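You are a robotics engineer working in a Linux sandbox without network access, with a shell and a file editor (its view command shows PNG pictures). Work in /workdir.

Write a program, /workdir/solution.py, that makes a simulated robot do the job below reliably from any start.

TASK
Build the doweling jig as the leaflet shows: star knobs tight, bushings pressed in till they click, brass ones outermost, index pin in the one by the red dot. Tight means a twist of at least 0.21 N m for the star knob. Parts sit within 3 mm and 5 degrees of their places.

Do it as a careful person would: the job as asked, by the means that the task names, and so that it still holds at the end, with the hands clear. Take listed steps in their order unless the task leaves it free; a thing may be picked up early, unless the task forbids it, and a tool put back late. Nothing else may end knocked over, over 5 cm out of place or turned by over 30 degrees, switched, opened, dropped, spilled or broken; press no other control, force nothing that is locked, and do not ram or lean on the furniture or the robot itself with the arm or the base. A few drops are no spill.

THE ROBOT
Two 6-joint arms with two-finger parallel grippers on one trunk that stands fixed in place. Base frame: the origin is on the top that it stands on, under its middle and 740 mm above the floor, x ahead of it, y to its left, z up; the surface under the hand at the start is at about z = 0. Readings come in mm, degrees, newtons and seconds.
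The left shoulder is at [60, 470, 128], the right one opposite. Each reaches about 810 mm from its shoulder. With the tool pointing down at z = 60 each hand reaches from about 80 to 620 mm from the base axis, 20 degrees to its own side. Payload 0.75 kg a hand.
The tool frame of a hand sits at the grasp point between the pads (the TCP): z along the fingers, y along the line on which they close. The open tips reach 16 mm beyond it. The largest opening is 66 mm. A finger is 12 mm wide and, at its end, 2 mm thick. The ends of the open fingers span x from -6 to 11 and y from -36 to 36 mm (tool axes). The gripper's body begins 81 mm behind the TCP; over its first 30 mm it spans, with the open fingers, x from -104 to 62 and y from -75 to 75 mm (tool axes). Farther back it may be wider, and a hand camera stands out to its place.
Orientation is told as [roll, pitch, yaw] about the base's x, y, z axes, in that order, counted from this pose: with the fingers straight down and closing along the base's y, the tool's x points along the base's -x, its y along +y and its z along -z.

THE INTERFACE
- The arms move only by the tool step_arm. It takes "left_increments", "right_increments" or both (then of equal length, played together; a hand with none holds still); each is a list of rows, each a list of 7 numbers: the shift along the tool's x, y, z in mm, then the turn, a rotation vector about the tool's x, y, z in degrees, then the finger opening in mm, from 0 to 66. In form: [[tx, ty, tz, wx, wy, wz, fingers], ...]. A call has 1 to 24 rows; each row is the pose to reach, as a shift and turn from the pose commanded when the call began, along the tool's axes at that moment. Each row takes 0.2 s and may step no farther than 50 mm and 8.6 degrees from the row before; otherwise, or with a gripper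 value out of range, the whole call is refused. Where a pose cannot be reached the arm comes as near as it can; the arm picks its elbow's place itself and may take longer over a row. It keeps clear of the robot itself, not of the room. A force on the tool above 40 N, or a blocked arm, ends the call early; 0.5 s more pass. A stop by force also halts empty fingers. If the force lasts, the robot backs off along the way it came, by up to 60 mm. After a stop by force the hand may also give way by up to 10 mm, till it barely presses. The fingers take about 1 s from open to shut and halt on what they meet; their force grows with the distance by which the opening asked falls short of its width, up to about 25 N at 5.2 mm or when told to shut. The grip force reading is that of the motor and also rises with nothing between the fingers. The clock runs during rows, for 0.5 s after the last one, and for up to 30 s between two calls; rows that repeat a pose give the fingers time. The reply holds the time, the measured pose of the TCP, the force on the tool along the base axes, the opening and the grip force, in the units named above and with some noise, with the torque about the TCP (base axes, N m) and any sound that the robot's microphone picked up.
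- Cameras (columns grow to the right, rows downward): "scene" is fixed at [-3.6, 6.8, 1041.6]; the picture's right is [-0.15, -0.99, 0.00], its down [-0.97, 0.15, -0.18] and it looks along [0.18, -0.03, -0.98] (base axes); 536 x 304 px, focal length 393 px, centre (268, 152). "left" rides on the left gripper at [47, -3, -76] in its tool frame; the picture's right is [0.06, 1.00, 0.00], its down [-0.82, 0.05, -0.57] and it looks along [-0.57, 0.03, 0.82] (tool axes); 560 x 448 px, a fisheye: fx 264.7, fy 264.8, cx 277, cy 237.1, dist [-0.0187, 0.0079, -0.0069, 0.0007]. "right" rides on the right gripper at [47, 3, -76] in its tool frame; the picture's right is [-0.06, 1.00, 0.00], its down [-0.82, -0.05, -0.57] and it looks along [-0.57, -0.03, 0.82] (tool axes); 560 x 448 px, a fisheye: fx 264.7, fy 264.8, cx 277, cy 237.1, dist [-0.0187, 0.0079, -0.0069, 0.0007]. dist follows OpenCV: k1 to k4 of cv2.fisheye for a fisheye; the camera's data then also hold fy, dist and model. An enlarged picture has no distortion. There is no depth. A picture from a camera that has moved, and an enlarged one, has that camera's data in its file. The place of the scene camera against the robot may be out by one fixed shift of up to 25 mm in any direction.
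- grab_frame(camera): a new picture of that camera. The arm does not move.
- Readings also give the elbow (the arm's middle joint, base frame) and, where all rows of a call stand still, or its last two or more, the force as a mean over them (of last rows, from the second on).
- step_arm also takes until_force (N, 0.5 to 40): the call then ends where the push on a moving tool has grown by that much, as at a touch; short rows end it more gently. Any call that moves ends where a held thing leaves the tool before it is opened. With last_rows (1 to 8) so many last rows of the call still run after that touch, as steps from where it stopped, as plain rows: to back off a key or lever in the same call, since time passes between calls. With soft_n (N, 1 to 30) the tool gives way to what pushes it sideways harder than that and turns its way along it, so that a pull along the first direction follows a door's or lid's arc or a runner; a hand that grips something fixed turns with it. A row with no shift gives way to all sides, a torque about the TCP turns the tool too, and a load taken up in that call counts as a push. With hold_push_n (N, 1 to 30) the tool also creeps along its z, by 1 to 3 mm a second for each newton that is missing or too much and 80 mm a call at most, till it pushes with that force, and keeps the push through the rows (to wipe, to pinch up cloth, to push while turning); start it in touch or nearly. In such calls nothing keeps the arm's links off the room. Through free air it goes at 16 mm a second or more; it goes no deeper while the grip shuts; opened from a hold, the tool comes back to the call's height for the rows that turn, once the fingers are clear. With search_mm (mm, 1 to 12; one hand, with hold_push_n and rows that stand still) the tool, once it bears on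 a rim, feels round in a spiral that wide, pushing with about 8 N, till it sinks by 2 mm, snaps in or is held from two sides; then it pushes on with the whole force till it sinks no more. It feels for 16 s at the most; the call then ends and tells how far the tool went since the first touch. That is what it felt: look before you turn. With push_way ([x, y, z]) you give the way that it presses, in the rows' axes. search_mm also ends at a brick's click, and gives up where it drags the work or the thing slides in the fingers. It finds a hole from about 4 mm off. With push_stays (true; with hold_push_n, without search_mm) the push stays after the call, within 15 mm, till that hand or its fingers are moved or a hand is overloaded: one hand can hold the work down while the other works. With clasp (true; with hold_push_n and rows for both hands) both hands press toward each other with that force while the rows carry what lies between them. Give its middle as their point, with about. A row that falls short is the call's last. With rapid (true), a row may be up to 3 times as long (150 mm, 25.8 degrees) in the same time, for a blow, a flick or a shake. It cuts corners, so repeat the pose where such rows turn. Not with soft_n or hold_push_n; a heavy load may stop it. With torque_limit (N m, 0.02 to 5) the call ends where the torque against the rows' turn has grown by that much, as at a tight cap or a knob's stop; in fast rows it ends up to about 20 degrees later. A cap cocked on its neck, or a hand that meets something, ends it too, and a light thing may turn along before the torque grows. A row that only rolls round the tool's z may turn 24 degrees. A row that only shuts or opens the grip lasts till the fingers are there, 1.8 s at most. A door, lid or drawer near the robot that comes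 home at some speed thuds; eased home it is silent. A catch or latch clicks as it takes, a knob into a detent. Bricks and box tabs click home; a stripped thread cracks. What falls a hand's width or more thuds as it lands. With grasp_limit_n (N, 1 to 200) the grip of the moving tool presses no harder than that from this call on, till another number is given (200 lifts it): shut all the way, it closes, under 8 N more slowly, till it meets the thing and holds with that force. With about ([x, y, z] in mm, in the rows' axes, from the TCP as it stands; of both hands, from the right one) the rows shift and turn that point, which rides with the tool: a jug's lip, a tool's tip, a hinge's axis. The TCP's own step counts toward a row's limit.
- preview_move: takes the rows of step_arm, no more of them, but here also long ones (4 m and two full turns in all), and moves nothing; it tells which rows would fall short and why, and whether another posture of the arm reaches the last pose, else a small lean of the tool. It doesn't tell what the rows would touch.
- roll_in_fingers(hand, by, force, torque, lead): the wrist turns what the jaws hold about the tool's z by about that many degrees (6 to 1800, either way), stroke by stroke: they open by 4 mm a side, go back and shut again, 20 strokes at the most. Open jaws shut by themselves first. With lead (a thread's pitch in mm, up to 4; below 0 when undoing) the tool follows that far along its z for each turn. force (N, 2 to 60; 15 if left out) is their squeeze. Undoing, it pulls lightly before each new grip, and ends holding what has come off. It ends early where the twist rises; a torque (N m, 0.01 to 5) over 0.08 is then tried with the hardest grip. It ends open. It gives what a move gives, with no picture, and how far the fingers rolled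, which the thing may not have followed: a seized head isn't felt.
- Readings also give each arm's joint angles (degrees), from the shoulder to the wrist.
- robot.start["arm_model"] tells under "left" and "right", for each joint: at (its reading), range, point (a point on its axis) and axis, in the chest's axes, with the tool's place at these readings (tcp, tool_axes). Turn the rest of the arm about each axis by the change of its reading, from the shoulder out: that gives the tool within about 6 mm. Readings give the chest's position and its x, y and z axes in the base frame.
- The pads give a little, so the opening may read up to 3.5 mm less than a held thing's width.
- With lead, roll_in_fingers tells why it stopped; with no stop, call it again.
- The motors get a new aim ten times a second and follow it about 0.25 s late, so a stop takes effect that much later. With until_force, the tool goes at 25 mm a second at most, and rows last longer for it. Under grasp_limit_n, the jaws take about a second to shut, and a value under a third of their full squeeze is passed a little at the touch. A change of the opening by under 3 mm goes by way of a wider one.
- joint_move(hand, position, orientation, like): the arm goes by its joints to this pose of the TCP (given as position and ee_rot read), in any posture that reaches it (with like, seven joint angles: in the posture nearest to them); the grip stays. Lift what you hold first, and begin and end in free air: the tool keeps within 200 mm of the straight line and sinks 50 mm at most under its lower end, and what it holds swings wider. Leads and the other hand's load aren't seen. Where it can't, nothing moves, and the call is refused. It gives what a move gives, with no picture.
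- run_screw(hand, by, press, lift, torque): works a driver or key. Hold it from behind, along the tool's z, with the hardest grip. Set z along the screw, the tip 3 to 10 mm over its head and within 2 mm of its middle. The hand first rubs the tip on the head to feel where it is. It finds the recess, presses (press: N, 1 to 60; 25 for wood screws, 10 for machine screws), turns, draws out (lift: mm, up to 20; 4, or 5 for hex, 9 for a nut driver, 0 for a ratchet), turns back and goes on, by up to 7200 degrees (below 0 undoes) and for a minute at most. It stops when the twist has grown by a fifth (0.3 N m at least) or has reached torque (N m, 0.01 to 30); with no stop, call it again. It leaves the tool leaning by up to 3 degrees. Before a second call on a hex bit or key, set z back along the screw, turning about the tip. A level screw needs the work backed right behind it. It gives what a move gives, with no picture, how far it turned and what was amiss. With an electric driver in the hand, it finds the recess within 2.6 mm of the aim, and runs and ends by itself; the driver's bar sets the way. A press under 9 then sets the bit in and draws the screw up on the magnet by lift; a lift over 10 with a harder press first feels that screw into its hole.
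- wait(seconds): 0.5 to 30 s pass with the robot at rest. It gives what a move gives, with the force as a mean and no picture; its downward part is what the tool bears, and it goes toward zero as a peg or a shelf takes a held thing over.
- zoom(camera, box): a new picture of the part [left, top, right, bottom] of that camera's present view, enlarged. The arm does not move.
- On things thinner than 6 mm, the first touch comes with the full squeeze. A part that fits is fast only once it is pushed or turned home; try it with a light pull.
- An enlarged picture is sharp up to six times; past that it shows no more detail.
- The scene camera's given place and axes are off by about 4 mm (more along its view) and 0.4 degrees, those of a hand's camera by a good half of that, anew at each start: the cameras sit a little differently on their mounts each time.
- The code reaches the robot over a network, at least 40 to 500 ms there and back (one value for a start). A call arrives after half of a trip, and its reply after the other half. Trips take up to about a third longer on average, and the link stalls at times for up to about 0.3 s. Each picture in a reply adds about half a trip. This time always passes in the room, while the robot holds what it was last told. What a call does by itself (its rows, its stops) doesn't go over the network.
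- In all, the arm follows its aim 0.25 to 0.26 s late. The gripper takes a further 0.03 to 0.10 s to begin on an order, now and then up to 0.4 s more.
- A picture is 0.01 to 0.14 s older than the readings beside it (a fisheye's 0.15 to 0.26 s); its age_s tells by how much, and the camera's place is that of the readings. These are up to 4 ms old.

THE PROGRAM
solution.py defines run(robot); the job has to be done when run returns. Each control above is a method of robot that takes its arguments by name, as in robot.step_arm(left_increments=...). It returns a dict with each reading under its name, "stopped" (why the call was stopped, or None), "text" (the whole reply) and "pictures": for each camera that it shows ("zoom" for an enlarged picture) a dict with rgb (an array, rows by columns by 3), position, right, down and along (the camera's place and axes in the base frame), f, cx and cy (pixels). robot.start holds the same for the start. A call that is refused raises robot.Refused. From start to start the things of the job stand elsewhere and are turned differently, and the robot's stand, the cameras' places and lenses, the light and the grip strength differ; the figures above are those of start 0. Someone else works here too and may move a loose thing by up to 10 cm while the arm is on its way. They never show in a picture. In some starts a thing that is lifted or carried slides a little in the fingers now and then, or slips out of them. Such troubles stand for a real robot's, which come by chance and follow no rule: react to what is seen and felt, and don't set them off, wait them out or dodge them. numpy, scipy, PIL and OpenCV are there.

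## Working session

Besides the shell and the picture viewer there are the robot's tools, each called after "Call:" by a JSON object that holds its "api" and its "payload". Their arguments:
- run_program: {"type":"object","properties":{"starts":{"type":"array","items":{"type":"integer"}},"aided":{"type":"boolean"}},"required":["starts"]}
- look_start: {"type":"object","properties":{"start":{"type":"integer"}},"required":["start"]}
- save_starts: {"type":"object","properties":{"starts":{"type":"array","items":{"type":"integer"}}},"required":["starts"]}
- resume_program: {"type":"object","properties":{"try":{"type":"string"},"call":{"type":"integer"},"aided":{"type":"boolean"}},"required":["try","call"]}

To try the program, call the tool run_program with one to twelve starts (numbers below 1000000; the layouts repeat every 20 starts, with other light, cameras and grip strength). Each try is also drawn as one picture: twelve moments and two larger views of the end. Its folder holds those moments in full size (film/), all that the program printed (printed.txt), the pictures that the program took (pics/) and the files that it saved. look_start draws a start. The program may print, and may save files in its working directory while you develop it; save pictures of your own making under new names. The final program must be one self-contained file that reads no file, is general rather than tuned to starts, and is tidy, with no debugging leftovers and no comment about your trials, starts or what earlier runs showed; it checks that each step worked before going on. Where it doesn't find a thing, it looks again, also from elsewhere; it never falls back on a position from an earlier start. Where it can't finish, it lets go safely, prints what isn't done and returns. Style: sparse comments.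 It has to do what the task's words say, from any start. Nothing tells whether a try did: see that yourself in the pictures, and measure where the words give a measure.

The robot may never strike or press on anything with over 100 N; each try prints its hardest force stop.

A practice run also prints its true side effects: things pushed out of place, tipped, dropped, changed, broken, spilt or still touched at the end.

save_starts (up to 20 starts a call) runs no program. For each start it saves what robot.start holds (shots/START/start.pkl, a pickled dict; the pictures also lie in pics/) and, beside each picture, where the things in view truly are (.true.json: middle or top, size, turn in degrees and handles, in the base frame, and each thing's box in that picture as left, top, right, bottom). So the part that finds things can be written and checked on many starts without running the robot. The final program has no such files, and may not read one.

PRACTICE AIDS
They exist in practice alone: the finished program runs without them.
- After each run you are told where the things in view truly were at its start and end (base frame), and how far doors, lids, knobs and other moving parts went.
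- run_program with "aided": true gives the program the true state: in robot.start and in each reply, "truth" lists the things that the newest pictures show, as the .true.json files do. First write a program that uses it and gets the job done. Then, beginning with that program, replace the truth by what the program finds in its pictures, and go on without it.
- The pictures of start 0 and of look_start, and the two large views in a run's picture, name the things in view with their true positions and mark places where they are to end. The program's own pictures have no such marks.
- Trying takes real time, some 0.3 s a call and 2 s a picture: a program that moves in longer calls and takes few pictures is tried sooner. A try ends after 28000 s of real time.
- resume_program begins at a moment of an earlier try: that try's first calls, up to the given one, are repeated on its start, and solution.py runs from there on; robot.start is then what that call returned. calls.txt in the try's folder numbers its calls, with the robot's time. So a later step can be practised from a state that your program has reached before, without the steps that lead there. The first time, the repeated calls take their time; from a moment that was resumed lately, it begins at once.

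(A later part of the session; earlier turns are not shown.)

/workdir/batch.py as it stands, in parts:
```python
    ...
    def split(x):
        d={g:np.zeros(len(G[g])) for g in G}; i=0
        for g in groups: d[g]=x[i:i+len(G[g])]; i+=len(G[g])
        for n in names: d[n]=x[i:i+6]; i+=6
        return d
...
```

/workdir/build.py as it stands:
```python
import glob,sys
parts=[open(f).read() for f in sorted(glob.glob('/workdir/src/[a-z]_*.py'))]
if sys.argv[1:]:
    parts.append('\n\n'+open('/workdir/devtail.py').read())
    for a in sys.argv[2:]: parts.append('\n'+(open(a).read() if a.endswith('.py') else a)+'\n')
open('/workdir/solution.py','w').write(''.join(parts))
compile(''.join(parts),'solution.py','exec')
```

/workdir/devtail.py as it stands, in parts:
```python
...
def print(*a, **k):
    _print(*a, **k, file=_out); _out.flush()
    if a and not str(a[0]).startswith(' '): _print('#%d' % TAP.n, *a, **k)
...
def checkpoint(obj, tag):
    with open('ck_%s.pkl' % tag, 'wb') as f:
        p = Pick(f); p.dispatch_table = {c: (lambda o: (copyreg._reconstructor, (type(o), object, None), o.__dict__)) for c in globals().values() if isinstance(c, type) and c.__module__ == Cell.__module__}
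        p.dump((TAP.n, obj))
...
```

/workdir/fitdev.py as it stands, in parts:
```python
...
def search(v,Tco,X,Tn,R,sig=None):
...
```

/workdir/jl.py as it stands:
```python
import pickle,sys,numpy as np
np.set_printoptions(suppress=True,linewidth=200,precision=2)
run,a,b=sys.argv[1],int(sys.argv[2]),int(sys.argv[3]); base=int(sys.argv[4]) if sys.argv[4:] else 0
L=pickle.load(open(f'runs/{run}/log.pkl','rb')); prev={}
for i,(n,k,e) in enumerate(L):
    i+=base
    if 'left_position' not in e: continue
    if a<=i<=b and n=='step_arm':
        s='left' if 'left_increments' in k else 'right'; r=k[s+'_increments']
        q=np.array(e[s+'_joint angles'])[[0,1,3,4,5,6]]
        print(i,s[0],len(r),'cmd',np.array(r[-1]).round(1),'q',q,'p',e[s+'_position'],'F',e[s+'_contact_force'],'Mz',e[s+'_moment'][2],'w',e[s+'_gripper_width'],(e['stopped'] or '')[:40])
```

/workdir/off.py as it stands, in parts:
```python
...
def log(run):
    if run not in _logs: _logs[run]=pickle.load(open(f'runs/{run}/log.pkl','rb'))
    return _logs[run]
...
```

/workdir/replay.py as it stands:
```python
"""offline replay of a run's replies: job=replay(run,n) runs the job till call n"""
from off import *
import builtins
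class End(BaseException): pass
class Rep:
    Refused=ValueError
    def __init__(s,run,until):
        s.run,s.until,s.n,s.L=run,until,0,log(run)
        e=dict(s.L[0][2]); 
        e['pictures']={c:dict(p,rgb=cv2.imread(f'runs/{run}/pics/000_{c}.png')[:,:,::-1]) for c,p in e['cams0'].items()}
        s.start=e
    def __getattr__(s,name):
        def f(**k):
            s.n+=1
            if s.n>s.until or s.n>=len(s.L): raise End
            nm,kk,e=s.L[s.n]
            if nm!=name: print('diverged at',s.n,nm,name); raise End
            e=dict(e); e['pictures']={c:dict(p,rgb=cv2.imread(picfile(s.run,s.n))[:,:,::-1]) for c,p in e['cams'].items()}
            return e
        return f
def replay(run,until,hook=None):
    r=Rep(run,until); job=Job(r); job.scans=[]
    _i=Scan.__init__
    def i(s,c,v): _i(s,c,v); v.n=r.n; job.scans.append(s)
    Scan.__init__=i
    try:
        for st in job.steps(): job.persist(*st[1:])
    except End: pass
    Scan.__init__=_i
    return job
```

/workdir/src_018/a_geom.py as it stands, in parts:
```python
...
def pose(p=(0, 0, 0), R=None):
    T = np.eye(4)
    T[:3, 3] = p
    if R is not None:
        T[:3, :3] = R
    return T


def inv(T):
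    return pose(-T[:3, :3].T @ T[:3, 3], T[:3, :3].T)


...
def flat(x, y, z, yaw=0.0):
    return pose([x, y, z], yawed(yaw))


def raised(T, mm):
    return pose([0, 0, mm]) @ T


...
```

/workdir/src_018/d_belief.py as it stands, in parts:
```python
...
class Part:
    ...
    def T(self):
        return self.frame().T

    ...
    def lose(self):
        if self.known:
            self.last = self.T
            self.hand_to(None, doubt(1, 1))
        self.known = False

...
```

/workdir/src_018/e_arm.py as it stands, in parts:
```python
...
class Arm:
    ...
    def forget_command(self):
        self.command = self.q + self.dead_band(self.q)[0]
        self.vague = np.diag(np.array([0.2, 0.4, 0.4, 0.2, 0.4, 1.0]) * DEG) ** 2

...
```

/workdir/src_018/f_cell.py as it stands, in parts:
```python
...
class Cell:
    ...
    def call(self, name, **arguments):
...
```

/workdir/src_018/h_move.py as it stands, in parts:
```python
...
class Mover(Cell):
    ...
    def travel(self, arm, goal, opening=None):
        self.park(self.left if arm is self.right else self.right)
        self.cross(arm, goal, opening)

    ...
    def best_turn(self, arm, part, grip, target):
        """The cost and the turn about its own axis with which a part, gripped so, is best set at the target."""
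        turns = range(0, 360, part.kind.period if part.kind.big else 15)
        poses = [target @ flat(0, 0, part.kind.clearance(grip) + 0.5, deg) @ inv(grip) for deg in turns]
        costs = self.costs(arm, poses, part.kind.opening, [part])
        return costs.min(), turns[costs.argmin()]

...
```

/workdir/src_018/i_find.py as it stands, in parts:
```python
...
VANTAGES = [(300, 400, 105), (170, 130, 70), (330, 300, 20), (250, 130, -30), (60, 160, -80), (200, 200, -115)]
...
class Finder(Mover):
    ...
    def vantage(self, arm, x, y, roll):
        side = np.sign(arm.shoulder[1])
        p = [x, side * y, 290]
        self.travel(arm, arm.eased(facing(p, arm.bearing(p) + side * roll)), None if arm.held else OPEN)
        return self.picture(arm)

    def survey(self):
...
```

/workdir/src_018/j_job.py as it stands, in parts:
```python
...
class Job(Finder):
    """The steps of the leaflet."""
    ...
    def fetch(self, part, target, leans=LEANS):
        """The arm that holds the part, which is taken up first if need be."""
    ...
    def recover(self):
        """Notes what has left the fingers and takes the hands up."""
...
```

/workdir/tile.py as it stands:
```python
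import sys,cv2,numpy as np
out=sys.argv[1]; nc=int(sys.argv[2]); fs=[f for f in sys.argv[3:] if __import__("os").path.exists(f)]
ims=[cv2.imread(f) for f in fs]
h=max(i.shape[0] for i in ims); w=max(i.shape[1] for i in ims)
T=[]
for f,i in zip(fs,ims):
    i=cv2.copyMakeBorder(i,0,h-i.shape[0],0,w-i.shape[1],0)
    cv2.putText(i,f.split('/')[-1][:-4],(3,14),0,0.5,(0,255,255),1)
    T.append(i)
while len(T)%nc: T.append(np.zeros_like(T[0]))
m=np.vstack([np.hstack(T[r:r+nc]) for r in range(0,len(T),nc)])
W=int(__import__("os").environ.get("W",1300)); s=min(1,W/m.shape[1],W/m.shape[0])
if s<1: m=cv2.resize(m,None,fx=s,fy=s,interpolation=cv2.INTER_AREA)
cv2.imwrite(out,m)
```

View /workdir/view/a.png

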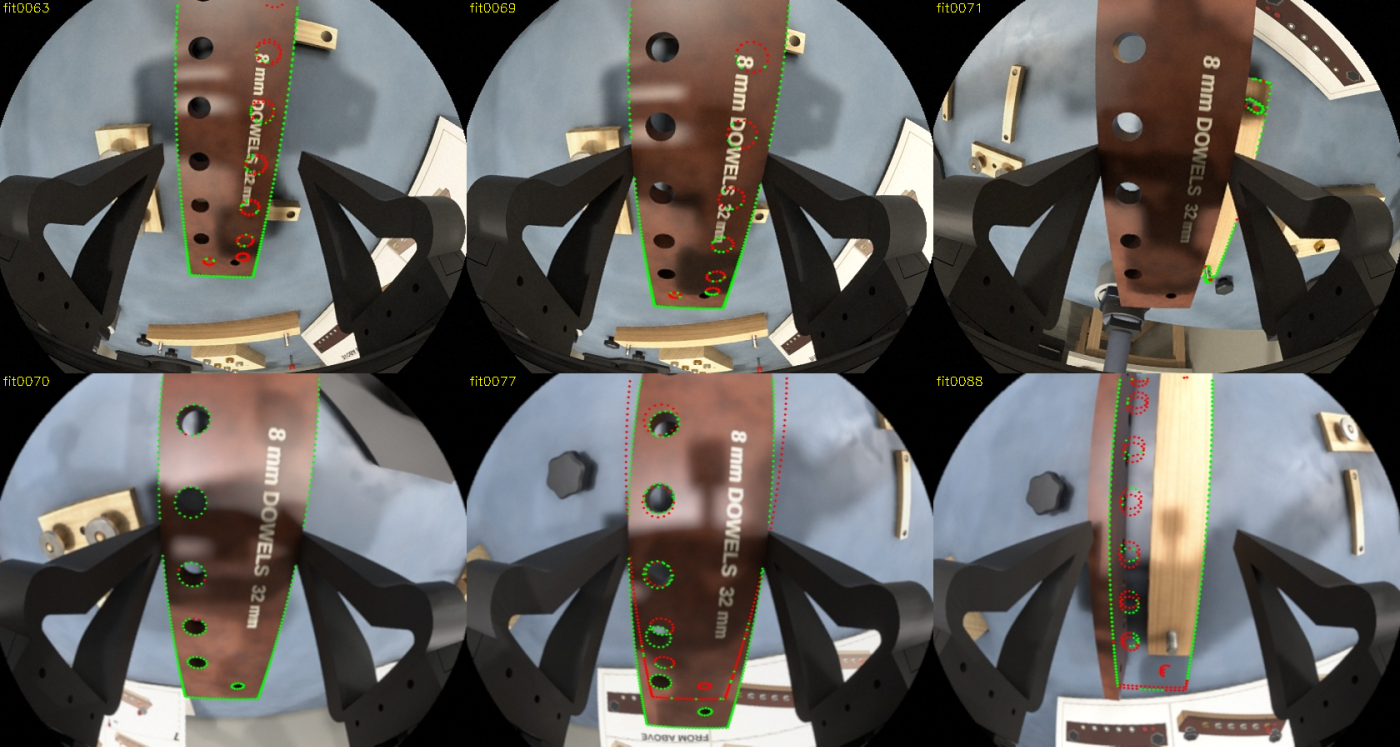

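```bash
cd /workdir && grep "trial plate" runs/019_start90/detail.txt | head -4; sed -n '/step 2 /,/step 3 /p' runs/019_start83/detail.txt | grep -v "trial" | cut -c1-150 | head -50;  sed -n '/fit_pin/,$p' runs/019_start84/detail.txt | cut -c1-150 | head -16;  sed -n '/step 2 /,/step 3 /p' runs/019_start82/detail.txt | cut -c1-150 | head -30
```

```text
  #5 trial plate q0.84 n69 s5
  #5 trial plate q0.80 n105 s1
  #9 trial plate q0.93 n63 s0
  #9 trial plate q0.93 n63 s0
 == step 2 fit_plate call 57 t 130
  #60 match plate BAD q0.11 n254 s2 / q0.14 n255 s2 [0. 0. 0.]
Trying again: the plate is not where it was.
  #66 match plate ok  q0.91 n246 s23 / q0.91 n246 s23 [-0.   1.  -5.3]
  #71 match plate ok  q0.98 n279 s5 [-0.  -0.  -0.2] grip [ 4.6 -0.   6.9] tilt 4.0
  #74 match fence ok  q0.60 n98 s1 / q0.60 n98 s0 [ 0.1 -0.5  0.5]
  #76 match fence ok  q1.00 n29 s1 [ 0.  -0.1 -0. ]
  #79 match plate ok  q0.19 n279 s1 / q0.97 n291 s6 [ 1.2  0.4 -0.9] grip [ 5.8 -0.   7.9] tilt 19.3
  #84 aimed [ 0.2 -0.8  4.4] [-0.7 -1.1 -0.1] F [  3.4 -18.4  -1. ] w 57.4
  #85 dipped [ 1.4 -0.9  0.3] [-0.5 -1.1  0.1] F [ 1.3 -6.2  8.5] w 57.4
  #86 wiggled [1.1 0.2 0.4] [-0.1 -1.   0.2] F [ 0.8 -8.8 13.5] w 57.4
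  #87 wiggled [1.5 0.7 0.4] [ 0.1 -0.9 -0.1] F [-0.9 -2.9 10.7] w 57.4
Trying again: the plate did not go in.
  #91 match fence BAD q0.31 n93 s16 / q0.48 n92 s10 [0. 0. 0.]
Trying again: the fence is not where it was.
  #106 match fence ok  q0.85 n94 s2 / q0.85 n94 s1 [ 0.4 -0.9  0.6]
  #108 match fence ok  q0.90 n34 s1 [ 0.3  0.3 -0.3]
  #111 match plate ok  q0.34 n291 s13 / q0.98 n288 s2 [ 0.1 -0.  -3.7] grip [ 4.6 -0.  11.4] tilt 18.3
  #112 aimed [ 0.1 -1.2  7.8] [-0.6  0.  -0.1] F [  2.7 -11.7  -6.2] w 57.4
  #113 dipped [-0.  -1.2 -3.4] [0.4 0.1 0.6] F [-3.7 11.5 -0.5] w 57.4
  #114 down [-0.6 -3.2 13.5] [-1.4  0.1  0.4] F [  4.  -19.2   6.5] w 57.4
  #120 match plate ok  q0.48 n361 s13 / q0.53 n360 s2 [-1.5 -4.7  0.2]
 == step 3 fit_washer call 120 t 280
 == step 13 fit_pin call 416 t 746
  #419 match index pin ok  q0.73 n238 s11 / q0.74 n238 s12 [0.7 0.5 0.2]
  #426 match index pin ok  q0.87 n232 s1 / q0.87 n232 s0 [ 0.3 -0.2 -0.1] grip [3.3 0.  4. ] tilt 1.2
  #429 match plate ok  q0.99 n147 s0 [ 0.1  0.1 -0.1]
  #431 match index pin ok  q0.96 n160 s1 [ 0.   0.  -0.1] grip [3.3 0.  4.2] tilt 1.2
  #431 match plate ok  q1.00 n189 s1 [-0.1 -0.1  0.3]
  #436 aimed [-0.8  0.2  7. ] [-0.7 -0.5  0. ] F [-0.2 -4.3 -2. ] w 13.6
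  #437 dipped [-1.2 -1.1 -0.2] [-0.9  0.4  0.2] F [ -1.3 -14.5   5.9] w 13.6
  #438 wiggled [-2.8 -1.4 -2.4] [-0.9  0.6 -0.1] F [-1.6 -5.3  4.5] w 13.6
  #439 down [-2.9  4.1 11.3] [ 0.  -1.2  0. ] F [-0.9  1.4 19.7] w 13.5
  #442 match plate ok  q1.00 n145 s4 [ 1.1  1.8 -0.3]
  #443 match index pin BAD q0.28 n123 s9 [0. 0. 0.]
Trying again: the index pin is not where it was.
Trying again: the index pin is nowhere to be seen.
Trying again: the index pin is nowhere to be seen.
Trying again: the index pin is nowhere to be seen.
 == step 2 fit_plate call 59 t 152
  #61 match plate ok  q0.94 n236 s5 [0.7 0.4 1. ]
  #68 match plate ok  q0.95 n274 s1 [-0.5  0.3 -0. ] grip [ 2.6 -0.1  4.6] tilt 1.3
  #70 match fence ok  q0.79 n147 s10 / q0.70 n134 s2 [ 0.7 -0.7  0.2]
  #71 step_arm STOP: stopped in row 8 (left hand): the held thing left the tool; the commanded pose is now the measured one
Trying again: the left arm stopped in row 8 (left hand): the held thing left the tool; the commanded pose is now the measured one.
  #76 trial plate q0.60 n191 s6
  #76 trial plate q0.95 n191 s5
  #78 match plate ok  q1.00 n234 s2 [-0.9  0.3 -0. ]
  #85 match plate ok  q0.99 n273 s0 [ 0.4  0.9 -0.1] grip [ 2.  -0.   5.5] tilt 0.7
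  #87 match fence ok  q0.74 n156 s2 / q0.74 n156 s1 [ 0.4 -0.2  0.4]
  #89 match fence ok  q0.97 n57 s3 [-0.4  0.3 -0.4]
  #92 match plate ok  q1.00 n273 s0 [-0.  0. -0.] grip [ 2.  -0.   5.5] tilt 0.7
  #94 aimed [ 0.2 -0.4  5.1] [ 0.7 -0.4 -0.2] F [ 2.5 -5.4 -3.8] w 57.6
  #95 dipped [-0.2  0.4 -2.7] [ 0.1  0.1 -0.1] F [-2.6  5.5 -1.5] w 57.6
  #96 down [-0.6  0.4  1.2] [ 0.3 -0.1 -0. ] F [ 1.4 -4.4  7.6] w 57.6
  #99 match plate ok  q0.98 n229 s6 [-0.4  0.8  0.5]
 == step 3 fit_washer call 99 t 235
```

```bash
cd /workdir && W=1400 python tile.py view/a.png 4 runs/019_start83/fit0060.jpg runs/019_start83/fit0079.jpg runs/019_start83/fit0091.jpg runs/019_start83/fit0120.jpg runs/019_start84/fit0429.jpg runs/019_start84/fit0431.jpg runs/019_start84/fit0442.jpg runs/019_start84/fit0443.jpg; python jl.py 019_start84 430 441 | cut -c1-200;  python jl.py 019_start83 77 90 | cut -c1-200
```

```text
430 r 6 cmd [-0.8 -3.2  1.1  0.3 -2.6  0.3  0. ] q [81.5 31.8 66.3  3.8 85.3 -3.4] p [120.4, 20.6, 110.9] F [3.7, 19.7, 0.3] Mz 0.04 w 13.6 
432 r 5 cmd [-0.7  1.3  6.1 -0.8  1.   0.1  0. ] q [81.5 31.7 66.3  4.4 85.9 -3.4] p [117.9, 18.6, 111.6] F [-2.6, -12.4, -4.8] Mz -0.01 w 13.6 
433 r 5 cmd [-0.7 -0.8 -0.4  0.3 -0.4 -0.   0. ] q [81.5 31.7 66.2  4.3 85.4 -3.4] p [118.5, 20.6, 111.4] F [0.6, 6.2, 1.3] Mz 0.01 w 13.6 
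434 r 5 cmd [ 0.9  0.6  0.  -0.2  0.3  0.1  0. ] q [81.5 31.7 66.2  4.3 85.7 -3.4] p [118.3, 19.9, 111.7] F [-1.2, -6.3, -2.5] Mz 0.0 w 13.6 
435 r 5 cmd [-1.   0.1 -0.2  0.  -0.3  0.   0. ] q [81.5 31.7 66.2  4.5 85.4 -3.4] p [117.9, 21.0, 111.7] F [0.7, 6.5, 1.2] Mz 0.02 w 13.6 
436 r 5 cmd [ 1.  -0.4 -0.   0.1  0.3 -0.   0. ] q [81.5 31.7 66.2  4.4 85.7 -3.4] p [118.2, 20.0, 111.9] F [-0.2, -4.3, -2.0] Mz -0.03 w 13.6 
437 r 6 cmd [-0.3 -0.8 18.3 -0.3  2.1  0.1  0. ] q [81.4 32.6 66.1  4.5 85.8 -3.4] p [118.0, 19.6, 104.9] F [-1.3, -14.5, 5.9] Mz -0.02 w 13.6 
438 r 23 cmd [ 1.9 -1.2  0.9  0.2  0.3 -0.2  0. ] q [81.6 32.8 66.2  4.5 85.7 -3.6] p [116.5, 19.5, 102.7] F [-1.6, -5.3, 4.5] Mz -0.06 w 13.6 
439 r 13 cmd [-3.5 -0.8 27.7  0.7 -0.8  0.5  0. ] q [82.  32.9 68.9  3.9 81.  -2.9] p [115.9, 24.0, 86.9] F [-0.9, 1.4, 19.7] Mz -0.03 w 13.5 
440 r 3 cmd [ -4.    3.9 -22.5  -0.1  -2.4  -0.2  25.5] q [82.  32.9 69.2  3.9 80.7 -2.9] p [115.9, 24.1, 86.2] F [0.5, -1.8, -2.1] Mz -0.04 w 25.6 
441 r 8 cmd [  0.5   3.  -40.6   0.   -1.3  -0.4  25.5] q [82.  31.7 65.3  3.9 85.7 -2.8] p [115.7, 23.8, 116.2] F [0.7, 2.0, -6.8] Mz 0.02 w 25.6 
77 l 8 cmd [72.5 76.6 86.4 -0.   0.9  0.3  0. ] q [ 72.9  48.2  39.6  -2.4  90.  -88.5] p [235.5, -73.2, 95.6] F [-5.1, 9.1, 1.7] Mz 0.13 w 57.4 
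78 l 6 cmd [ 0.5  2.9 -6.1 -3.  -0.2 -0.7  0. ] q [ 73.   47.3  43.2  -2.4  85.9 -87.8] p [235.3, -75.6, 86.2] F [5.0, -23.8, 1.2] Mz 0.14 w 57.4 
80 l 6 cmd [-6.2 -6.6 24.9  2.3 15.2  0.8  0. ] q [ 77.7  48.7  44.3 -17.4  86.3 -81.7] p [238.9, -71.8, 75.0] F [-0.1, 0.3, 1.7] Mz 0.01 w 57.4 
81 l 5 cmd [  3.3   5.  -10.6  -2.   -1.1  -0.2   0. ] q [ 77.8  48.7  44.6 -16.9  85.2 -81.8] p [237.2, -74.9, 72.6] F [2.6, -15.4, -0.8] Mz 0.12 w 57.4 
82 l 5 cmd [ 0.6 -2.1  1.5  0.6  0.5 -0.1  0. ] q [ 77.8  48.7  44.  -16.9  86.  -81.8] p [237.2, -74.1, 76.3] F [1.1, -8.3, -0.1] Mz 0.07 w 57.4 
83 l 5 cmd [ 0.8  2.7 -3.5 -0.8 -0.1 -0.2  0. ] q [ 77.7  48.7  44.  -16.8  85.6 -81.9] p [237.4, -75.4, 75.9] F [1.4, -8.0, -1.4] Mz 0.08 w 57.4 
84 l 5 cmd [ 0.5 -1.9  0.2  0.6  0.  -0.   0. ] q [ 77.6  48.7  44.3 -16.7  85.5 -81.9] p [238.3, -74.2, 74.7] F [3.4, -18.4, -1.0] Mz 0.04 w 57.4 
85 l 5 cmd [-5.6 -2.6 19.6  1.6 -0.2  0.6  0. ] q [ 77.5  49.1  44.2 -16.7  85.4 -82.2] p [239.5, -74.4, 70.5] F [1.3, -6.2, 8.5] Mz 0.08 w 57.4 
86 l 23 cmd [-1.  -2.   4.2  0.6 -0.3  0.2  0. ] q [ 77.5  49.1  44.2 -16.7  85.7 -82.3] p [239.2, -73.4, 70.5] F [0.8, -8.8, 13.5] Mz 0.21 w 57.4 
87 l 23 cmd [-0.   0.  -0.   0.1  0.1 -0.2  0. ] q [ 77.5  49.3  43.8 -16.8  86.1 -82.1] p [239.6, -73.0, 70.5] F [-0.9, -2.9, 10.7] Mz 0.13 w 57.4 
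89 l 7 cmd [ 13.3   3.9 -38.3  -0.8   0.5  -0.1   0. ] q [ 77.4  49.5  38.  -16.8  91.6 -84.1] p [240.7, -73.1, 100.0] F [-5.1, 22.8, -5.2] Mz -0.03 w 57.4 
90 l 8 cmd [ 91.4 -80.3 -14.3  -1.7   1.3  -0.5   0. ] q [ 69.1  26.6  74.1 -18.   76.3 -87.6] p [292.4, 29.7, 123.4] F [6.3, -18.9, -1.3] Mz 0.11 w 57.4 
```

View /workdir/view/a.png

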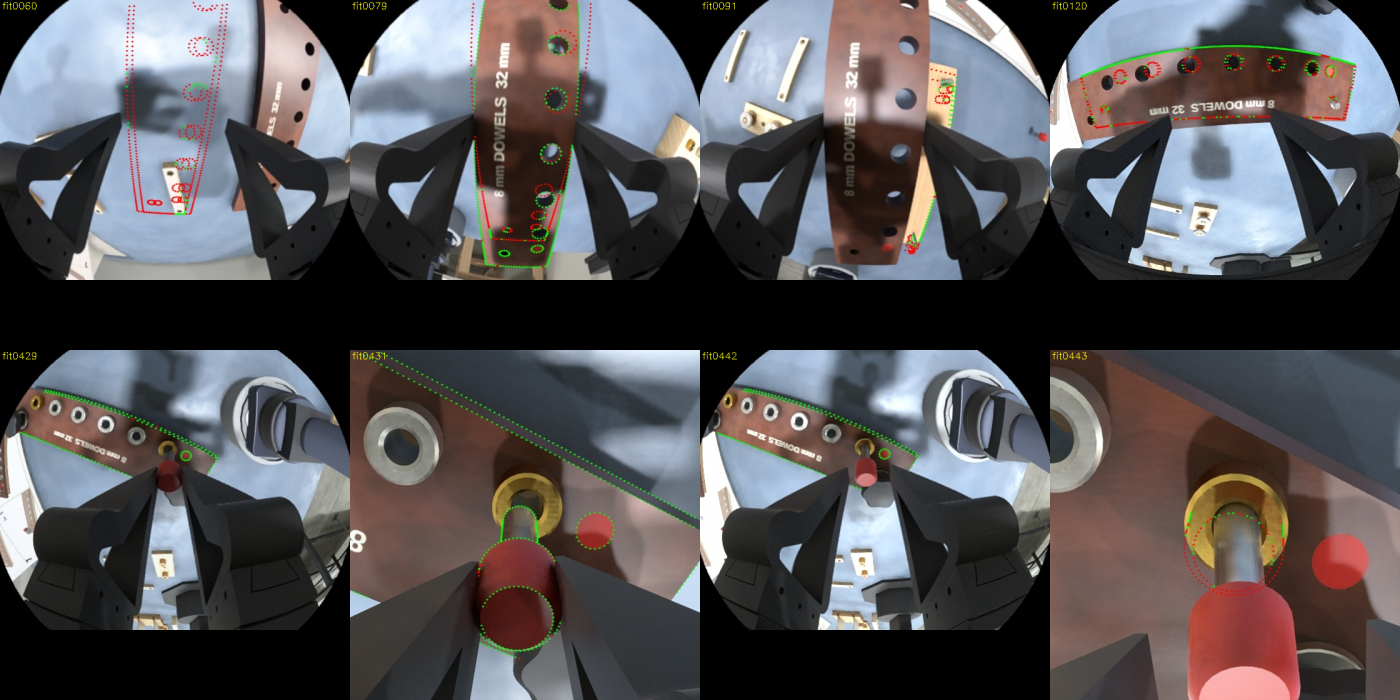

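```bash
cd /workdir && python jl.py 019_start82 66 73 | cut -c1-220; python jl.py 019_start97 69 77 | cut -c1-220; python - <<'EOF'
from off import *
L=log('019_start82')
print(L[71][2]['text'][-500:]); print(np.array(L[71][1]['left_increments']).round(1))
print(np.array(log('019_start97')[75][1]['left_increments']).round(1))
print(np.array(log('019_start83')[77][1]['left_increments']).round(1))
EOF
for s in 61 65 67 69 72 76; do grep -h "grip \[" runs/018_start$s/detail.txt | grep " / " | awk -v s=$s '{split($5,a,"q"); split($9,b,"q"); if ($0 ~ /bushing|pin|knob/) {split($6,a,"q"); split($10,b,"q")}; if (b[2]-a[2]>0.08) print s,$0}' | cut -c1-140; done; for s in 80 82 84 86 91 94 95; do grep -h "grip \[" runs/019_start$s/detail.txt | grep " / " | awk -v s=$s '{split($5,a,"q"); split($9,b,"q"); if ($0 ~ /bushing|pin|knob/) {split($6,a,"q"); split($10,b,"q")}; if (b[2]-a[2]>0.08) print s,$0}' | cut -c1-140; done
cat > t1.py <<'EOF'
from replay import *
import resource
print(resource.getrusage(0).ru_maxrss/1e3)
job=replay('019_start86',27); print(resource.getrusage(0).ru_maxrss/1e3)
del job
job=replay('019_start86',60); print(resource.getrusage(0).ru_maxrss/1e3)
EOF
python t1.py | grep -v '^ '
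```

```text
66 l 3 cmd [ 0.3  0.9 -3.5 -0.3 -0.4  0.   0. ] q [ 39.8  20.5 102.6  -2.   62.4 -61.5] p [366.0, 222.8, 25.5] F [-4.5, 4.0, -0.7] Mz -0.03 w 57.6 
67 l 8 cmd [  1.2  -0.7 -40.2  -0.9  -0.8   0.1   0. ] q [ 39.7  17.4 100.7  -1.8  67.4 -61.8] p [365.4, 224.0, 56.6] F [0.9, -1.3, -9.7] Mz -0.06 w 57.6 
69 l 18 cmd [-125.9 -161.9  -20.9    1.5   -3.6  -80.     0. ] q [ 69.3   6.3 109.3   1.3  64.7  46.4] p [184.0, 130.5, 90.0] F [1.2, -1.2, 3.4] Mz 0.0 w 57.6 
71 l 10 cmd [-161.2    8.7   -4.8    0.4    0.1    0.1    0. ] q [55.5 25.1 80.   1.6 76.4 32.8] p [319.2, 83.0, 97.0] F [9.5, -14.3, -0.1] Mz -0.03 w 10.1 stopped in row 8 (left hand): the held t
73 l 3 cmd [ 0.4  0.1  2.4 -0.1  0.3 -0.  66. ] q [55.5 24.9 80.3  1.7 76.2 32.8] p [318.5, 83.3, 96.5] F [5.4, -7.6, -1.2] Mz 0.01 w 65.9 
69 l 8 cmd [ -5.1  -0.3 -34.7   0.3  -0.6  -0.2   0. ] q [ 50.5 -23.4 147.9  -5.   53.   46.8] p [192.8, 330.9, 58.0] F [-0.6, -0.3, -12.0] Mz 0.26 w 57.4 
71 l 12 cmd [ -28.9 -213.4  -44.1    0.5    8.4   10.4    0. ] q [ 68.9   9.5 102.6   2.   71.   49.5] p [189.2, 117.6, 101.7] F [-4.0, 11.2, -4.3] Mz 0.01 w 57.4 
73 l 9 cmd [-159.    -1.2  -34.1   -0.7   -0.1   -0.9    0. ] q [55.3 32.  63.1  0.9 88.8 37.2] p [338.7, 61.6, 124.5] F [-11.2, 16.5, -6.4] Mz 0.06 w 57.4 
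75 l 8 cmd [ 74.4 -80.5  39.6   0.5   0.3   0.    0. ] q [67.2 33.2 67.2  1.5 82.9 49.1] p [248.0, 8.9, 92.9] F [1.8, -3.6, 3.7] Mz -0.06 w 57.4 
76 l 6 cmd [-1.  -1.4  8.7  1.4 -1.1  0.5  0. ] q [67.2 33.2 69.9  1.6 79.  48.7] p [248.6, 7.9, 79.1] F [6.7, -12.7, 2.4] Mz -0.08 w 57.4 
.7, 2.4, 1.1]
right_contact_force: [-0.9, 0.8, -0.6]
right_moment: [0.01, -0.02, -0.01]
right_gripper_width: 65.9
right_grip_force: 0.0
right_joint angles: [11.7, -19.2, 0.0, 111.5, 4.1, 89.5, 10.4]
right_elbow: [17.8, -478.9, 430.9]
left joints allow a turn about the tool's z of: [200.0, -140.0]
chest position: [-0.1, -0.2, 128.0]
chest axes: [[1.0, 0.0, 0.0], [0.0, 1.0, 0.0], [0.0, 0.0, 1.0]]
stopped in row 8 (left hand): the held thing left the tool; the commanded pose is now the measured one
[[  -1.8   -2.6  -22.2    1.4   -1.2    0.1    0. ]
 [ -21.3   -1.   -14.6    0.5   -0.3    0.1    0. ]
 [ -51.6    0.8  -15.5    0.5   -0.3    0.1    0. ]
 [ -81.7    2.4  -16.5    0.6   -0.2    0.1    0. ]
 [-111.9    4.2  -17.4    0.6   -0.2    0.1    0. ]
 [-142.2    6.1  -18.4    0.6   -0.2    0.1    0. ]
 [-162.3    7.4  -19.1    0.6   -0.2    0.1    0. ]
 [-161.2    8.7   -4.8    0.4    0.1    0.1    0. ]
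 [-161.2    8.7   -4.8    0.4    0.1    0.1    0. ]
 [-161.2    8.7   -4.8    0.4    0.1    0.1    0. ]]
[[ 10.2  -7.8  -8.1   1.2  -1.    0.2   0. ]
 [ 22.9 -22.   -3.5   1.3  -1.    0.2   0. ]
 [ 41.3 -43.5  20.3   0.2   0.4   0.1   0. ]
 [ 60.5 -64.6  27.    0.4   0.3   0.1   0. ]
 [ 73.4 -78.7  31.6   0.4   0.3   0.    0. ]
 [ 74.4 -80.5  39.6   0.5   0.3   0.    0. ]
 [ 74.4 -80.5  39.6   0.5   0.3   0.    0. ]
 [ 74.4 -80.5  39.6   0.5   0.3   0.    0. ]]
[[ 8.9  8.3  8.1 -0.5  0.2  0.2  0. ]
 [21.2 22.2 20.9 -0.6  0.4  0.2  0. ]
 [40.  41.2 40.2 -0.1  0.6  0.2  0. ]
 [58.4 61.9 59.4 -0.3  0.8  0.2  0. ]
 [70.8 75.6 72.2 -0.3  0.9  0.3  0. ]
 [72.5 76.6 86.4 -0.   0.9  0.3  0. ]
 [72.5 76.6 86.4 -0.   0.9  0.3  0. ]
 [72.5 76.6 86.4 -0.   0.9  0.3  0. ]]
65   #281 match steel bushing ok  q0.54 n210 s2 / q0.92 n200 s1 [-0.1 -0.4  0.5] grip [ 5.1 -0.1  9.4] tilt 7.8
69   #137 match star knob ok  q0.40 n229 s15 / q0.84 n231 s1 [-0.5 -0.4 -1.6] grip [-1.1 -0.   2.6] tilt 3.2
80   #258 match steel bushing ok  q0.52 n237 s4 / q0.91 n222 s1 [-0.2 -0.3  0.4] grip [5.1 0.  9. ] tilt 6.6
84   #95 match plate ok  q0.41 n269 s18 / q0.94 n261 s3 [-0.1 -0.1 -4. ] grip [ 4.4  0.1 11. ] tilt 0.9
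86   #78 match plate ok  q0.25 n263 s12 / q1.00 n251 s7 [-0.1 -0.2 -6.7] grip [ 3.2  0.1 12.2] tilt 0.1
86   #118 match washer ok  q0.69 n189 s25 / q0.95 n188 s1 [ 0.1 -0.1 -2.4] grip [ 4.2  0.2 12.3] tilt 0.2
91   #329 match steel bushing ok  q0.51 n230 s11 / q0.84 n226 s1 [-0.1 -0.3  0.5] grip [ 4.  -0.   8.3] tilt 6.4
89.032
364.852
747.404
```

```bash
cd /workdir && cat > slides.py <<'EOF'
import re,sys,glob,numpy as np
for d in sorted(sum((glob.glob(f'runs/{r}_start*') for r in sys.argv[1:]),[])):
    prev=None; out=[]; 
    for l in open(d+'/detail.txt'):
        if '== step' in l: prev=None
        if 'Trying' in l and prev: prev=prev[:3]+(True,)
        m=re.search(r'#(\d+) match (.*?) ok .*grip \[(.*?)\] tilt (.*)',l)
        if m:
            g=np.array(m[3].split(),float); t=float(m[4])
            if prev and prev[0]==m[2] and (np.linalg.norm(g-prev[1])>1.0 or abs(t-prev[2])>2): out.append('#%s %s d%.1f t%.1f%s'%(m[1],m[2],np.linalg.norm(g-prev[1]),t-prev[2],'*'*prev[3]))
            prev=(m[2],g,t,False)
        if 'left the tool' in l and 'STOP' in l: out.append('DROP '+l.split()[0])
    print(d[5:],'; '.join(out))
EOF
python slides.py 015 018 019; grep -h -B2 -A1 "push 12" runs/018_start*/detail.txt runs/019_start*/detail.txt | cut -c1-120 | head -30
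```

```text
015_start41 #47 fence d4.0 t0.4
015_start45 
015_start47 
015_start49 
015_start52 
015_start56 
018_start61 
018_start65 #281 steel bushing d0.6 t7.4*
018_start67 
018_start69 #137 star knob d1.7 t2.7
018_start72 
018_start76 
019_start80 #258 steel bushing d0.7 t6.4*
019_start82 DROP #71; #85 plate d1.1 t-0.6*
019_start83 #79 plate d1.6 t15.3; #111 plate d3.7 t-1.0*; #185 washer d5.3 t4.0*
019_start84 #95 plate d4.0 t0.1*
019_start86 #78 plate d6.7 t-0.1; #118 washer d2.3 t-0.2; #200 star knob d1.7 t-8.8
019_start88 
019_start90 #56 fence d1.5 t-0.6
019_start91 #329 steel bushing d0.6 t6.0*
019_start93 
019_start94 
019_start95 
019_start97 #77 plate d1.2 t12.4
  #287 push 6 [ 0.  -0.7  1.7] [ 0.   0.2 -0. ] F [ 3.4 13.7  1.3] w 15.1
  #288 step_arm: heard: snap
  #288 push 12 [ 0.2 -0.1  0.3] [ 0.  -0.1  0.3] F [ 0.7  3.9 14.9] w 15.1
   click 1
--
  #376 push 6 [1.  1.9 2.8] [ 0.1 -0.7 -0. ] F [ 4.9  8.7 13. ] w 15.9
  #377 step_arm: heard: snap
  #377 push 12 [ 0.4  0.1 -1.1] [ 0.1 -0.1 -0. ] F [ 1.1  1.1 11.9] w 15.9
   click 1
```

```bash
cd /workdir && cat > x_drop.py <<'EOF'
def _run(robot):
    job=Job(robot); job.survey()
    spots=[(330,-60),(150,100),(380,60),(120,-40),(250,130),(400,-120),(60,130),(300,200),(150,-120),(230,-100),(420,170)]
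    for k,(part,spot) in enumerate(zip([job.pin,*job.steel,*job.brass,*job.knobs,*job.washers],spots)):
        try:
            tgt=flat(*spot,part.kind.height)
            arm=job.fetch(part,tgt)
            deg=job.best_turn(arm,part,part.local,tgt)[1]
            G=raised(tgt@flat(0,0,0,deg)@inv(part.local),84)
            job.travel(arm,pose([0,np.sign(arm.shoulder[1])*90,0])@G)
            v=(30,20,10)[k%3]; n=6
            d=(inv(arm.T)[:3,:3]@[0,-np.sign(arm.shoulder[1]),0])
            rows=[[*(d*v*(i+1)),0,0,0,0 if i<1 else part.kind.width+5] for i in range(n)]
            r=job.call('step_arm',**{arm.side+'_increments':np.array(rows).tolist()}); arm.asked=rows[-1][-1]; arm.forget_command()
            arm.held=None; part.lose()
            print(part.name,v,arm.T[:3,3])
        except Trouble as t: print(t); job.recover()
    checkpoint(job,'end')
    for arm in job.arms:
        for v in VANTAGES[1:4]: job.vantage(arm,*v)
EOF
python build.py dev x_drop.py
```

```text
(no output)
```

Call:
{"api": "run_program", "payload": {"starts": [11,12,14], "aided": true}}

```text
start 11: the program ran to its end; ended at 369 s after 184 calls; force stops 0; side effects: none; picture: runs/020_start11/film.png
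truly, at the start (base frame, mm): beech jig fence middle [298.0, 149.0, 26.0], turned -179.0 degrees; drilled jig plate middle [319.0, 326.0, 16.0], turned -89.0 degrees; index pin middle [410.0, -148.0, 24.0], turned 26.0 degrees; thick washer middle [240.0, 305.0, 24.0], turned -90.0 degrees; thick washer middle [240.0, 255.0, 24.0], turned -90.0 degrees; brass drill bushing middle [343.0, -158.0, 35.0], turned -87.0 degrees; steel drill bushing middle [291.0, -161.0, 35.0], turned -87.0 degrees; steel drill bushing middle [299.0, -311.0, 35.0], turned -87.0 degrees; steel drill bushing middle [345.0, -208.0, 35.0], turned -87.0 degrees; steel drill bushing middle [296.0, -261.0, 35.0], turned -87.0 degrees; brass drill bushing middle [293.0, -211.0, 35.0], turned -87.0 degrees; star knob middle [185.0, -51.0, 12.0], turned -146.0 degrees; star knob middle [122.0, -124.0, 12.0], turned 168.0 degrees; bushing block middle [321.0, -234.0, 18.0], turned -87.0 degrees; leaflet middle [583.0, 135.0, 133.0], turned -80.0 degrees
truly, at the end (base frame, mm): beech jig fence middle [298.0, 149.0, 26.0], turned -179.0 degrees; drilled jig plate middle [319.0, 326.0, 16.0], turned -89.0 degrees; index pin middle [321.0, -94.0, 7.0], turned 43.0 degrees; thick washer middle [424.0, 252.0, 2.0], turned -177.0 degrees; thick washer middle [245.0, -43.0, 2.0], turned -169.0 degrees; brass drill bushing middle [59.0, 61.0, 11.0], turned -54.0 degrees; steel drill bushing middle [290.0, -160.0, 35.0], turned -87.0 degrees; steel drill bushing middle [297.0, -310.0, 35.0], turned -87.0 degrees; steel drill bushing middle [344.0, -207.0, 35.0], turned -87.0 degrees; steel drill bushing middle [99.0, 19.0, 8.0], turned -24.0 degrees; brass drill bushing middle [293.0, -210.0,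 35.0], turned -87.0 degrees; star knob middle [300.0, 276.0, 34.0], turned -42.0 degrees; star knob middle [153.0, -204.0, 12.0], turned 165.0 degrees; bushing block middle [320.0, -234.0, 18.0], turned -87.0 degrees; small primed panel middle [320.0, 750.0, 78.0], turned -90.0 degrees; small primed panel middle [389.0, 750.0, 78.0], turned -90.0 degrees
#54 index pin 30 [340.5  30.1 152.7]
#64 the fingers did not get round the steel bushing
#76 the fingers did not get round the steel bushing
#93 steel bushing 30 [133.9  60.  120.3]
#93 no hand can take the steel bushing to its place
#103 the fingers did not get round the brass bushing
#120 brass bushing 30 [ 64.3 145.1 115.1]
#131 star knob 20 [304.  172.4 108.2]
#144 star knob 10 [ 153.8 -148.9  111.2]
#159 washer 30 [ 237.8 -102.5   93. ]
#171 washer 20 [426.2 136.2  98.2]
#184 sim 369 s real 461 s cpu 27 s

start 12: the program ran to its end; ended at 327 s after 168 calls; force stops 0; side effects: none; picture: runs/020_start12/film.png
truly, at the start (base frame, mm): beech jig fence middle [246.0, 57.0, 26.0], turned -87.0 degrees; drilled jig plate middle [357.0, 307.0, 16.0], turned -86.0 degrees; index pin middle [407.0, -295.0, 24.0], turned 108.0 degrees; thick washer middle [240.0, 305.0, 24.0], turned -90.0 degrees; thick washer middle [240.0, 255.0, 24.0], turned -90.0 degrees; brass drill bushing middle [323.0, -181.0, 35.0], turned -81.0 degrees; steel drill bushing middle [272.0, -189.0, 35.0], turned -81.0 degrees; steel drill bushing middle [294.0, -337.0, 35.0], turned -81.0 degrees; steel drill bushing middle [331.0, -231.0, 35.0], turned -81.0 degrees; steel drill bushing middle [287.0, -288.0, 35.0], turned -81.0 degrees; brass drill bushing middle [279.0, -238.0, 35.0], turned -81.0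 degrees; star knob middle [202.0, -248.0, 12.0], turned 129.0 degrees; star knob middle [127.0, -293.0, 12.0], turned 125.0 degrees; bushing block middle [309.0, -259.0, 18.0], turned -81.0 degrees; leaflet middle [578.0, 45.0, 133.0], turned -101.0 degrees
truly, at the end (base frame, mm): beech jig fence middle [246.0, 57.0, 26.0], turned -87.0 degrees; drilled jig plate middle [357.0, 307.0, 16.0], turned -86.0 degrees; index pin middle [330.0, -16.0, 8.0], turned -175.0 degrees; thick washer middle [423.0, 251.0, 2.0], turned -62.0 degrees; thick washer middle [236.0, -28.0, 32.0], turned -142.0 degrees; brass drill bushing middle [63.0, 64.0, 11.0], turned -14.0 degrees; steel drill bushing middle [351.0, -4.0, 11.0], turned -164.0 degrees; steel drill bushing middle [293.0, -335.0, 35.0], turned -82.0 degrees; steel drill bushing middle [124.0, -91.0, 11.0], turned -59.0 degrees; steel drill bushing middle [154.0, 30.0, 11.0], turned -38.0 degrees; brass drill bushing middle [408.0, -195.0, 11.0], turned -62.0 degrees; star knob middle [191.0, -184.0, 15.0], turned 53.0 degrees; star knob middle [127.0, -293.0, 12.0], turned 125.0 degrees; bushing block middle [308.0, -258.0, 18.0], turned -82.0 degrees; small primed panel middle [320.0, 750.0, 78.0], turned -90.0 degrees; small primed panel middle [389.0, 750.0, 78.0], turned -90.0 degrees
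#49 index pin 30 [327.8  28.5 145.9]
#61 steel bushing 20 [148.  100.7 119.8]
#75 steel bushing 10 [381.9  31.5 117.4]
#89 steel bushing 30 [118.   54.2 126.8]
#89 no hand can take the steel bushing to its place
#103 brass bushing 10 [ 401.1 -145.4  119.3]
#113 brass bushing 30 [ 56.7 139.  117.3]
#113 no hand can take the star knob to its place
#130 star knob 10 [ 149.8 -149.4  118.3]
#144 washer 30 [ 225.5 -119.8   95.7]
#155 washer 20 [422.6 139.4  93.8]
#168 sim 326 s real 424 s cpu 26 s

start 14: the program ran to its end; ended at 391 s after 176 calls; force stops 0; side effects: none; picture: runs/020_start14/film.png
truly, at the start (base frame, mm): beech jig fence middle [285.0, 96.0, 26.0], turned 117.0 degrees; drilled jig plate middle [329.0, 435.0, 14.0], turned 92.0 degrees; index pin middle [465.0, -167.0, 24.0], turned 69.0 degrees; thick washer middle [240.0, 305.0, 24.0], turned -90.0 degrees; thick washer middle [240.0, 255.0, 24.0], turned -90.0 degrees; brass drill bushing middle [346.0, -159.0, 35.0], turned -100.0 degrees; steel drill bushing middle [295.0, -150.0, 35.0], turned -100.0 degrees; steel drill bushing middle [268.0, -297.0, 35.0], turned -100.0 degrees; steel drill bushing middle [337.0, -208.0, 35.0], turned -100.0 degrees; steel drill bushing middle [277.0, -248.0, 35.0], turned -100.0 degrees; brass drill bushing middle [286.0, -199.0, 35.0], turned -100.0 degrees; star knob middle [120.0, -40.0, 12.0], turned 91.0 degrees; star knob middle [125.0, -166.0, 12.0], turned 11.0 degrees; bushing block middle [307.0, -228.0, 18.0], turned -100.0 degrees; leaflet middle [562.0, 117.0, 133.0], turned -77.0 degrees
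truly, at the end (base frame, mm): beech jig fence middle [285.0, 96.0, 26.0], turned 117.0 degrees; drilled jig plate middle [329.0, 435.0, 14.0], turned 92.0 degrees; index pin middle [331.0, -62.0, 8.0], turned 172.0 degrees; thick washer middle [399.0, 248.0, 2.0], turned 144.0 degrees; thick washer middle [232.0, -30.0, 2.0], turned -98.0 degrees; brass drill bushing middle [54.0, 78.0, 11.0], turned -67.0 degrees; steel drill bushing middle [295.0, -149.0, 35.0], turned -100.0 degrees; steel drill bushing middle [377.0, -17.0, 11.0], turned -72.0 degrees; steel drill bushing middle [337.0, -207.0, 35.0], turned -100.0 degrees; steel drill bushing middle [148.0, 33.0, 11.0], turned 11.0 degrees; brass drill bushing middle [401.0, -200.0, 11.0], turned -115.0 degrees; star knob middle [220.0, -292.0, 13.0], turned -84.0 degrees; star knob middle [406.0, 295.0, 13.0], turned -8.0 degrees; bushing block middle [307.0, -227.0, 18.0], turned -100.0 degrees; small primed panel middle [320.0, 750.0, 78.0], turned -90.0 degrees; small primed panel middle [389.0, 750.0, 78.0], turned -90.0 degrees
#54 index pin 30 [320.6  32.4 142.4]
#69 steel bushing 20 [143.1 102.3 111.3]
#80 steel bushing 10 [377.3  33.  112. ]
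#80 no hand can take the steel bushing to its place
#82 no hand can take the steel bushing to its place
#95 brass bushing 10 [ 400.9 -147.9  109.8]
#109 brass bushing 30 [ 54.9 133.9 108.8]
#125 star knob 20 [294.7 178.6 100. ]
#139 star knob 10 [ 146.8 -153.9  108.6]
#152 washer 30 [ 236.  -124.9   99.6]
#162 washer 20 [421.3 142.6  87.3]
#176 sim 390 s real 483 s cpu 27 s
```

```bash
cd /workdir; ls runs/020_start14/film | tail -3; W=1400 python tile.py view/a.png 3 $(ls runs/020_start11/pics/*_right.png | tail -3 | head -2) $(ls runs/020_start12/pics/*_right.png | tail -3 | head -1) $(ls runs/020_start14/pics/*_right.png | tail -3 | head -2) $(ls runs/020_start14/pics/*_left.png | tail -2 | head -1); grep -B8 "did not get round" runs/020_start11/detail.txt | cut -c1-140 | head -24; python jl.py 020_start11 55 66 | cut -c1-200
```

```text
09_275s.png
10_342s.png
11_391s.png
  #44 trial star knob q0.86 n135 s9
  #44 trial star knob q0.86 n136 s19
  #46 match index pin ok  q0.93 n242 s8 [-0.5  0.  -0.3]
  #52 match index pin ok  q0.85 n241 s1 / q0.84 n241 s0 [ 0.3  0.1 -0.5] grip [3.8 0.1 2.2] tilt 0.1
  #54 step_arm: heard: thud
index pin 30 [340.5  30.1 152.7]
  #56 match bushing block ok  q0.96 n126 s6 [ 0.1 -0.3 -0.2]
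  #57 match steel bushing ok  q0.89 n299 s2 [ 0.2 -0.1  0.5]
the fingers did not get round the steel bushing
  #68 match bushing block ok  q0.90 n151 s6 [-0.3 -0.3 -0.7]
  #69 match steel bushing ok  q0.89 n240 s1 [0.2 0.5 0.2]
the fingers did not get round the steel bushing
  #80 match bushing block ok  q0.99 n161 s4 [-0.2  0.3  0.2]
  #81 match steel bushing ok  q0.90 n243 s0 [0.1 0.  0.1]
  #91 match steel bushing ok  q0.75 n318 s4 / q0.76 n318 s2 [-1.2  1.6 -0.1] grip [5.2 0.2 9.8] tilt 0.7
steel bushing 30 [133.9  60.  120.3]
no hand can take the steel bushing to its place
  #97 match bushing block ok  q0.98 n167 s13 [-0.5  0.7 -0.3]
  #98 match brass bushing ok  q0.86 n262 s1 / q0.86 n264 s1 [0.3 0.3 0.2]
the fingers did not get round the brass bushing
55 r 11 cmd [192.8 -63.6  65.2   0.4   2.6  10.1  28.1] q [ 53.   10.4 105.9   2.9  62.5   4.3] p [285.6, -156.3, 79.9] F [0.7, 0.6, 3.8] Mz -0.01 w 28.6 
58 r 5 cmd [-3.3 -2.5 19.9 -0.5 -1.1  0.2 28.1] q [ 52.5  12.4 107.3   3.3  58.4   3.6] p [289.6, -154.7, 60.2] F [-0.2, 1.6, 3.9] Mz 0.0 w 28.6 
59 r 5 cmd [-4.1  2.2 -6.9 -0.1 -0.5  0.1 28.1] q [ 52.5  12.4 107.2   3.2  58.2   4. ] p [290.6, -153.7, 60.6] F [-2.2, -4.1, -2.1] Mz 0.03 w 28.6 
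60 r 5 cmd [ 0.5  0.3 -0.5 -0.1  0.2  0.3 28.1] q [ 52.5  12.4 106.7   3.5  59.2   4. ] p [289.3, -153.7, 62.9] F [-4.2, -7.4, -1.0] Mz 0.04 w 28.6 
61 r 5 cmd [-1.   0.  -2.2 -0.   0.1 -0.1 28.1] q [ 52.5  12.4 106.5   3.5  59.3   4.1] p [289.8, -152.9, 63.8] F [-4.8, -5.8, -2.5] Mz -0.05 w 28.6 
62 r 5 cmd [-0.1  0.2 -0.9  0.   0.1  0.1 28.1] q [ 52.5  12.4 106.    3.4  59.8   4.2] p [291.0, -151.5, 66.3] F [-1.9, -3.7, -1.1] Mz -0.05 w 28.6 
63 r 3 cmd [-0.6  0.1 -2.5  0.1  0.3  0.1 28.1] q [ 52.5  12.4 105.9   3.4  60.2   4.2] p [290.2, -152.6, 66.5] F [-2.8, -3.9, -1.8] Mz -0.05 w 28.6 
64 r 8 cmd [ 1.2 -1.  15.   0.2  1.7  0.1 28.1] q [ 52.5  14.5 105.4   3.4  60.3   4.2] p [290.8, -152.1, 54.7] F [-5.6, -6.9, 0.9] Mz -0.03 w 28.6 
66 r 7 cmd [ -5.2   3.3 -40.6  -0.3  -1.6  -0.5  28.1] q [ 52.6  12.6 101.9   3.3  65.7   4.2] p [292.1, -148.9, 84.0] F [0.4, 1.4, -6.4] Mz -0.01 w 28.6 
```

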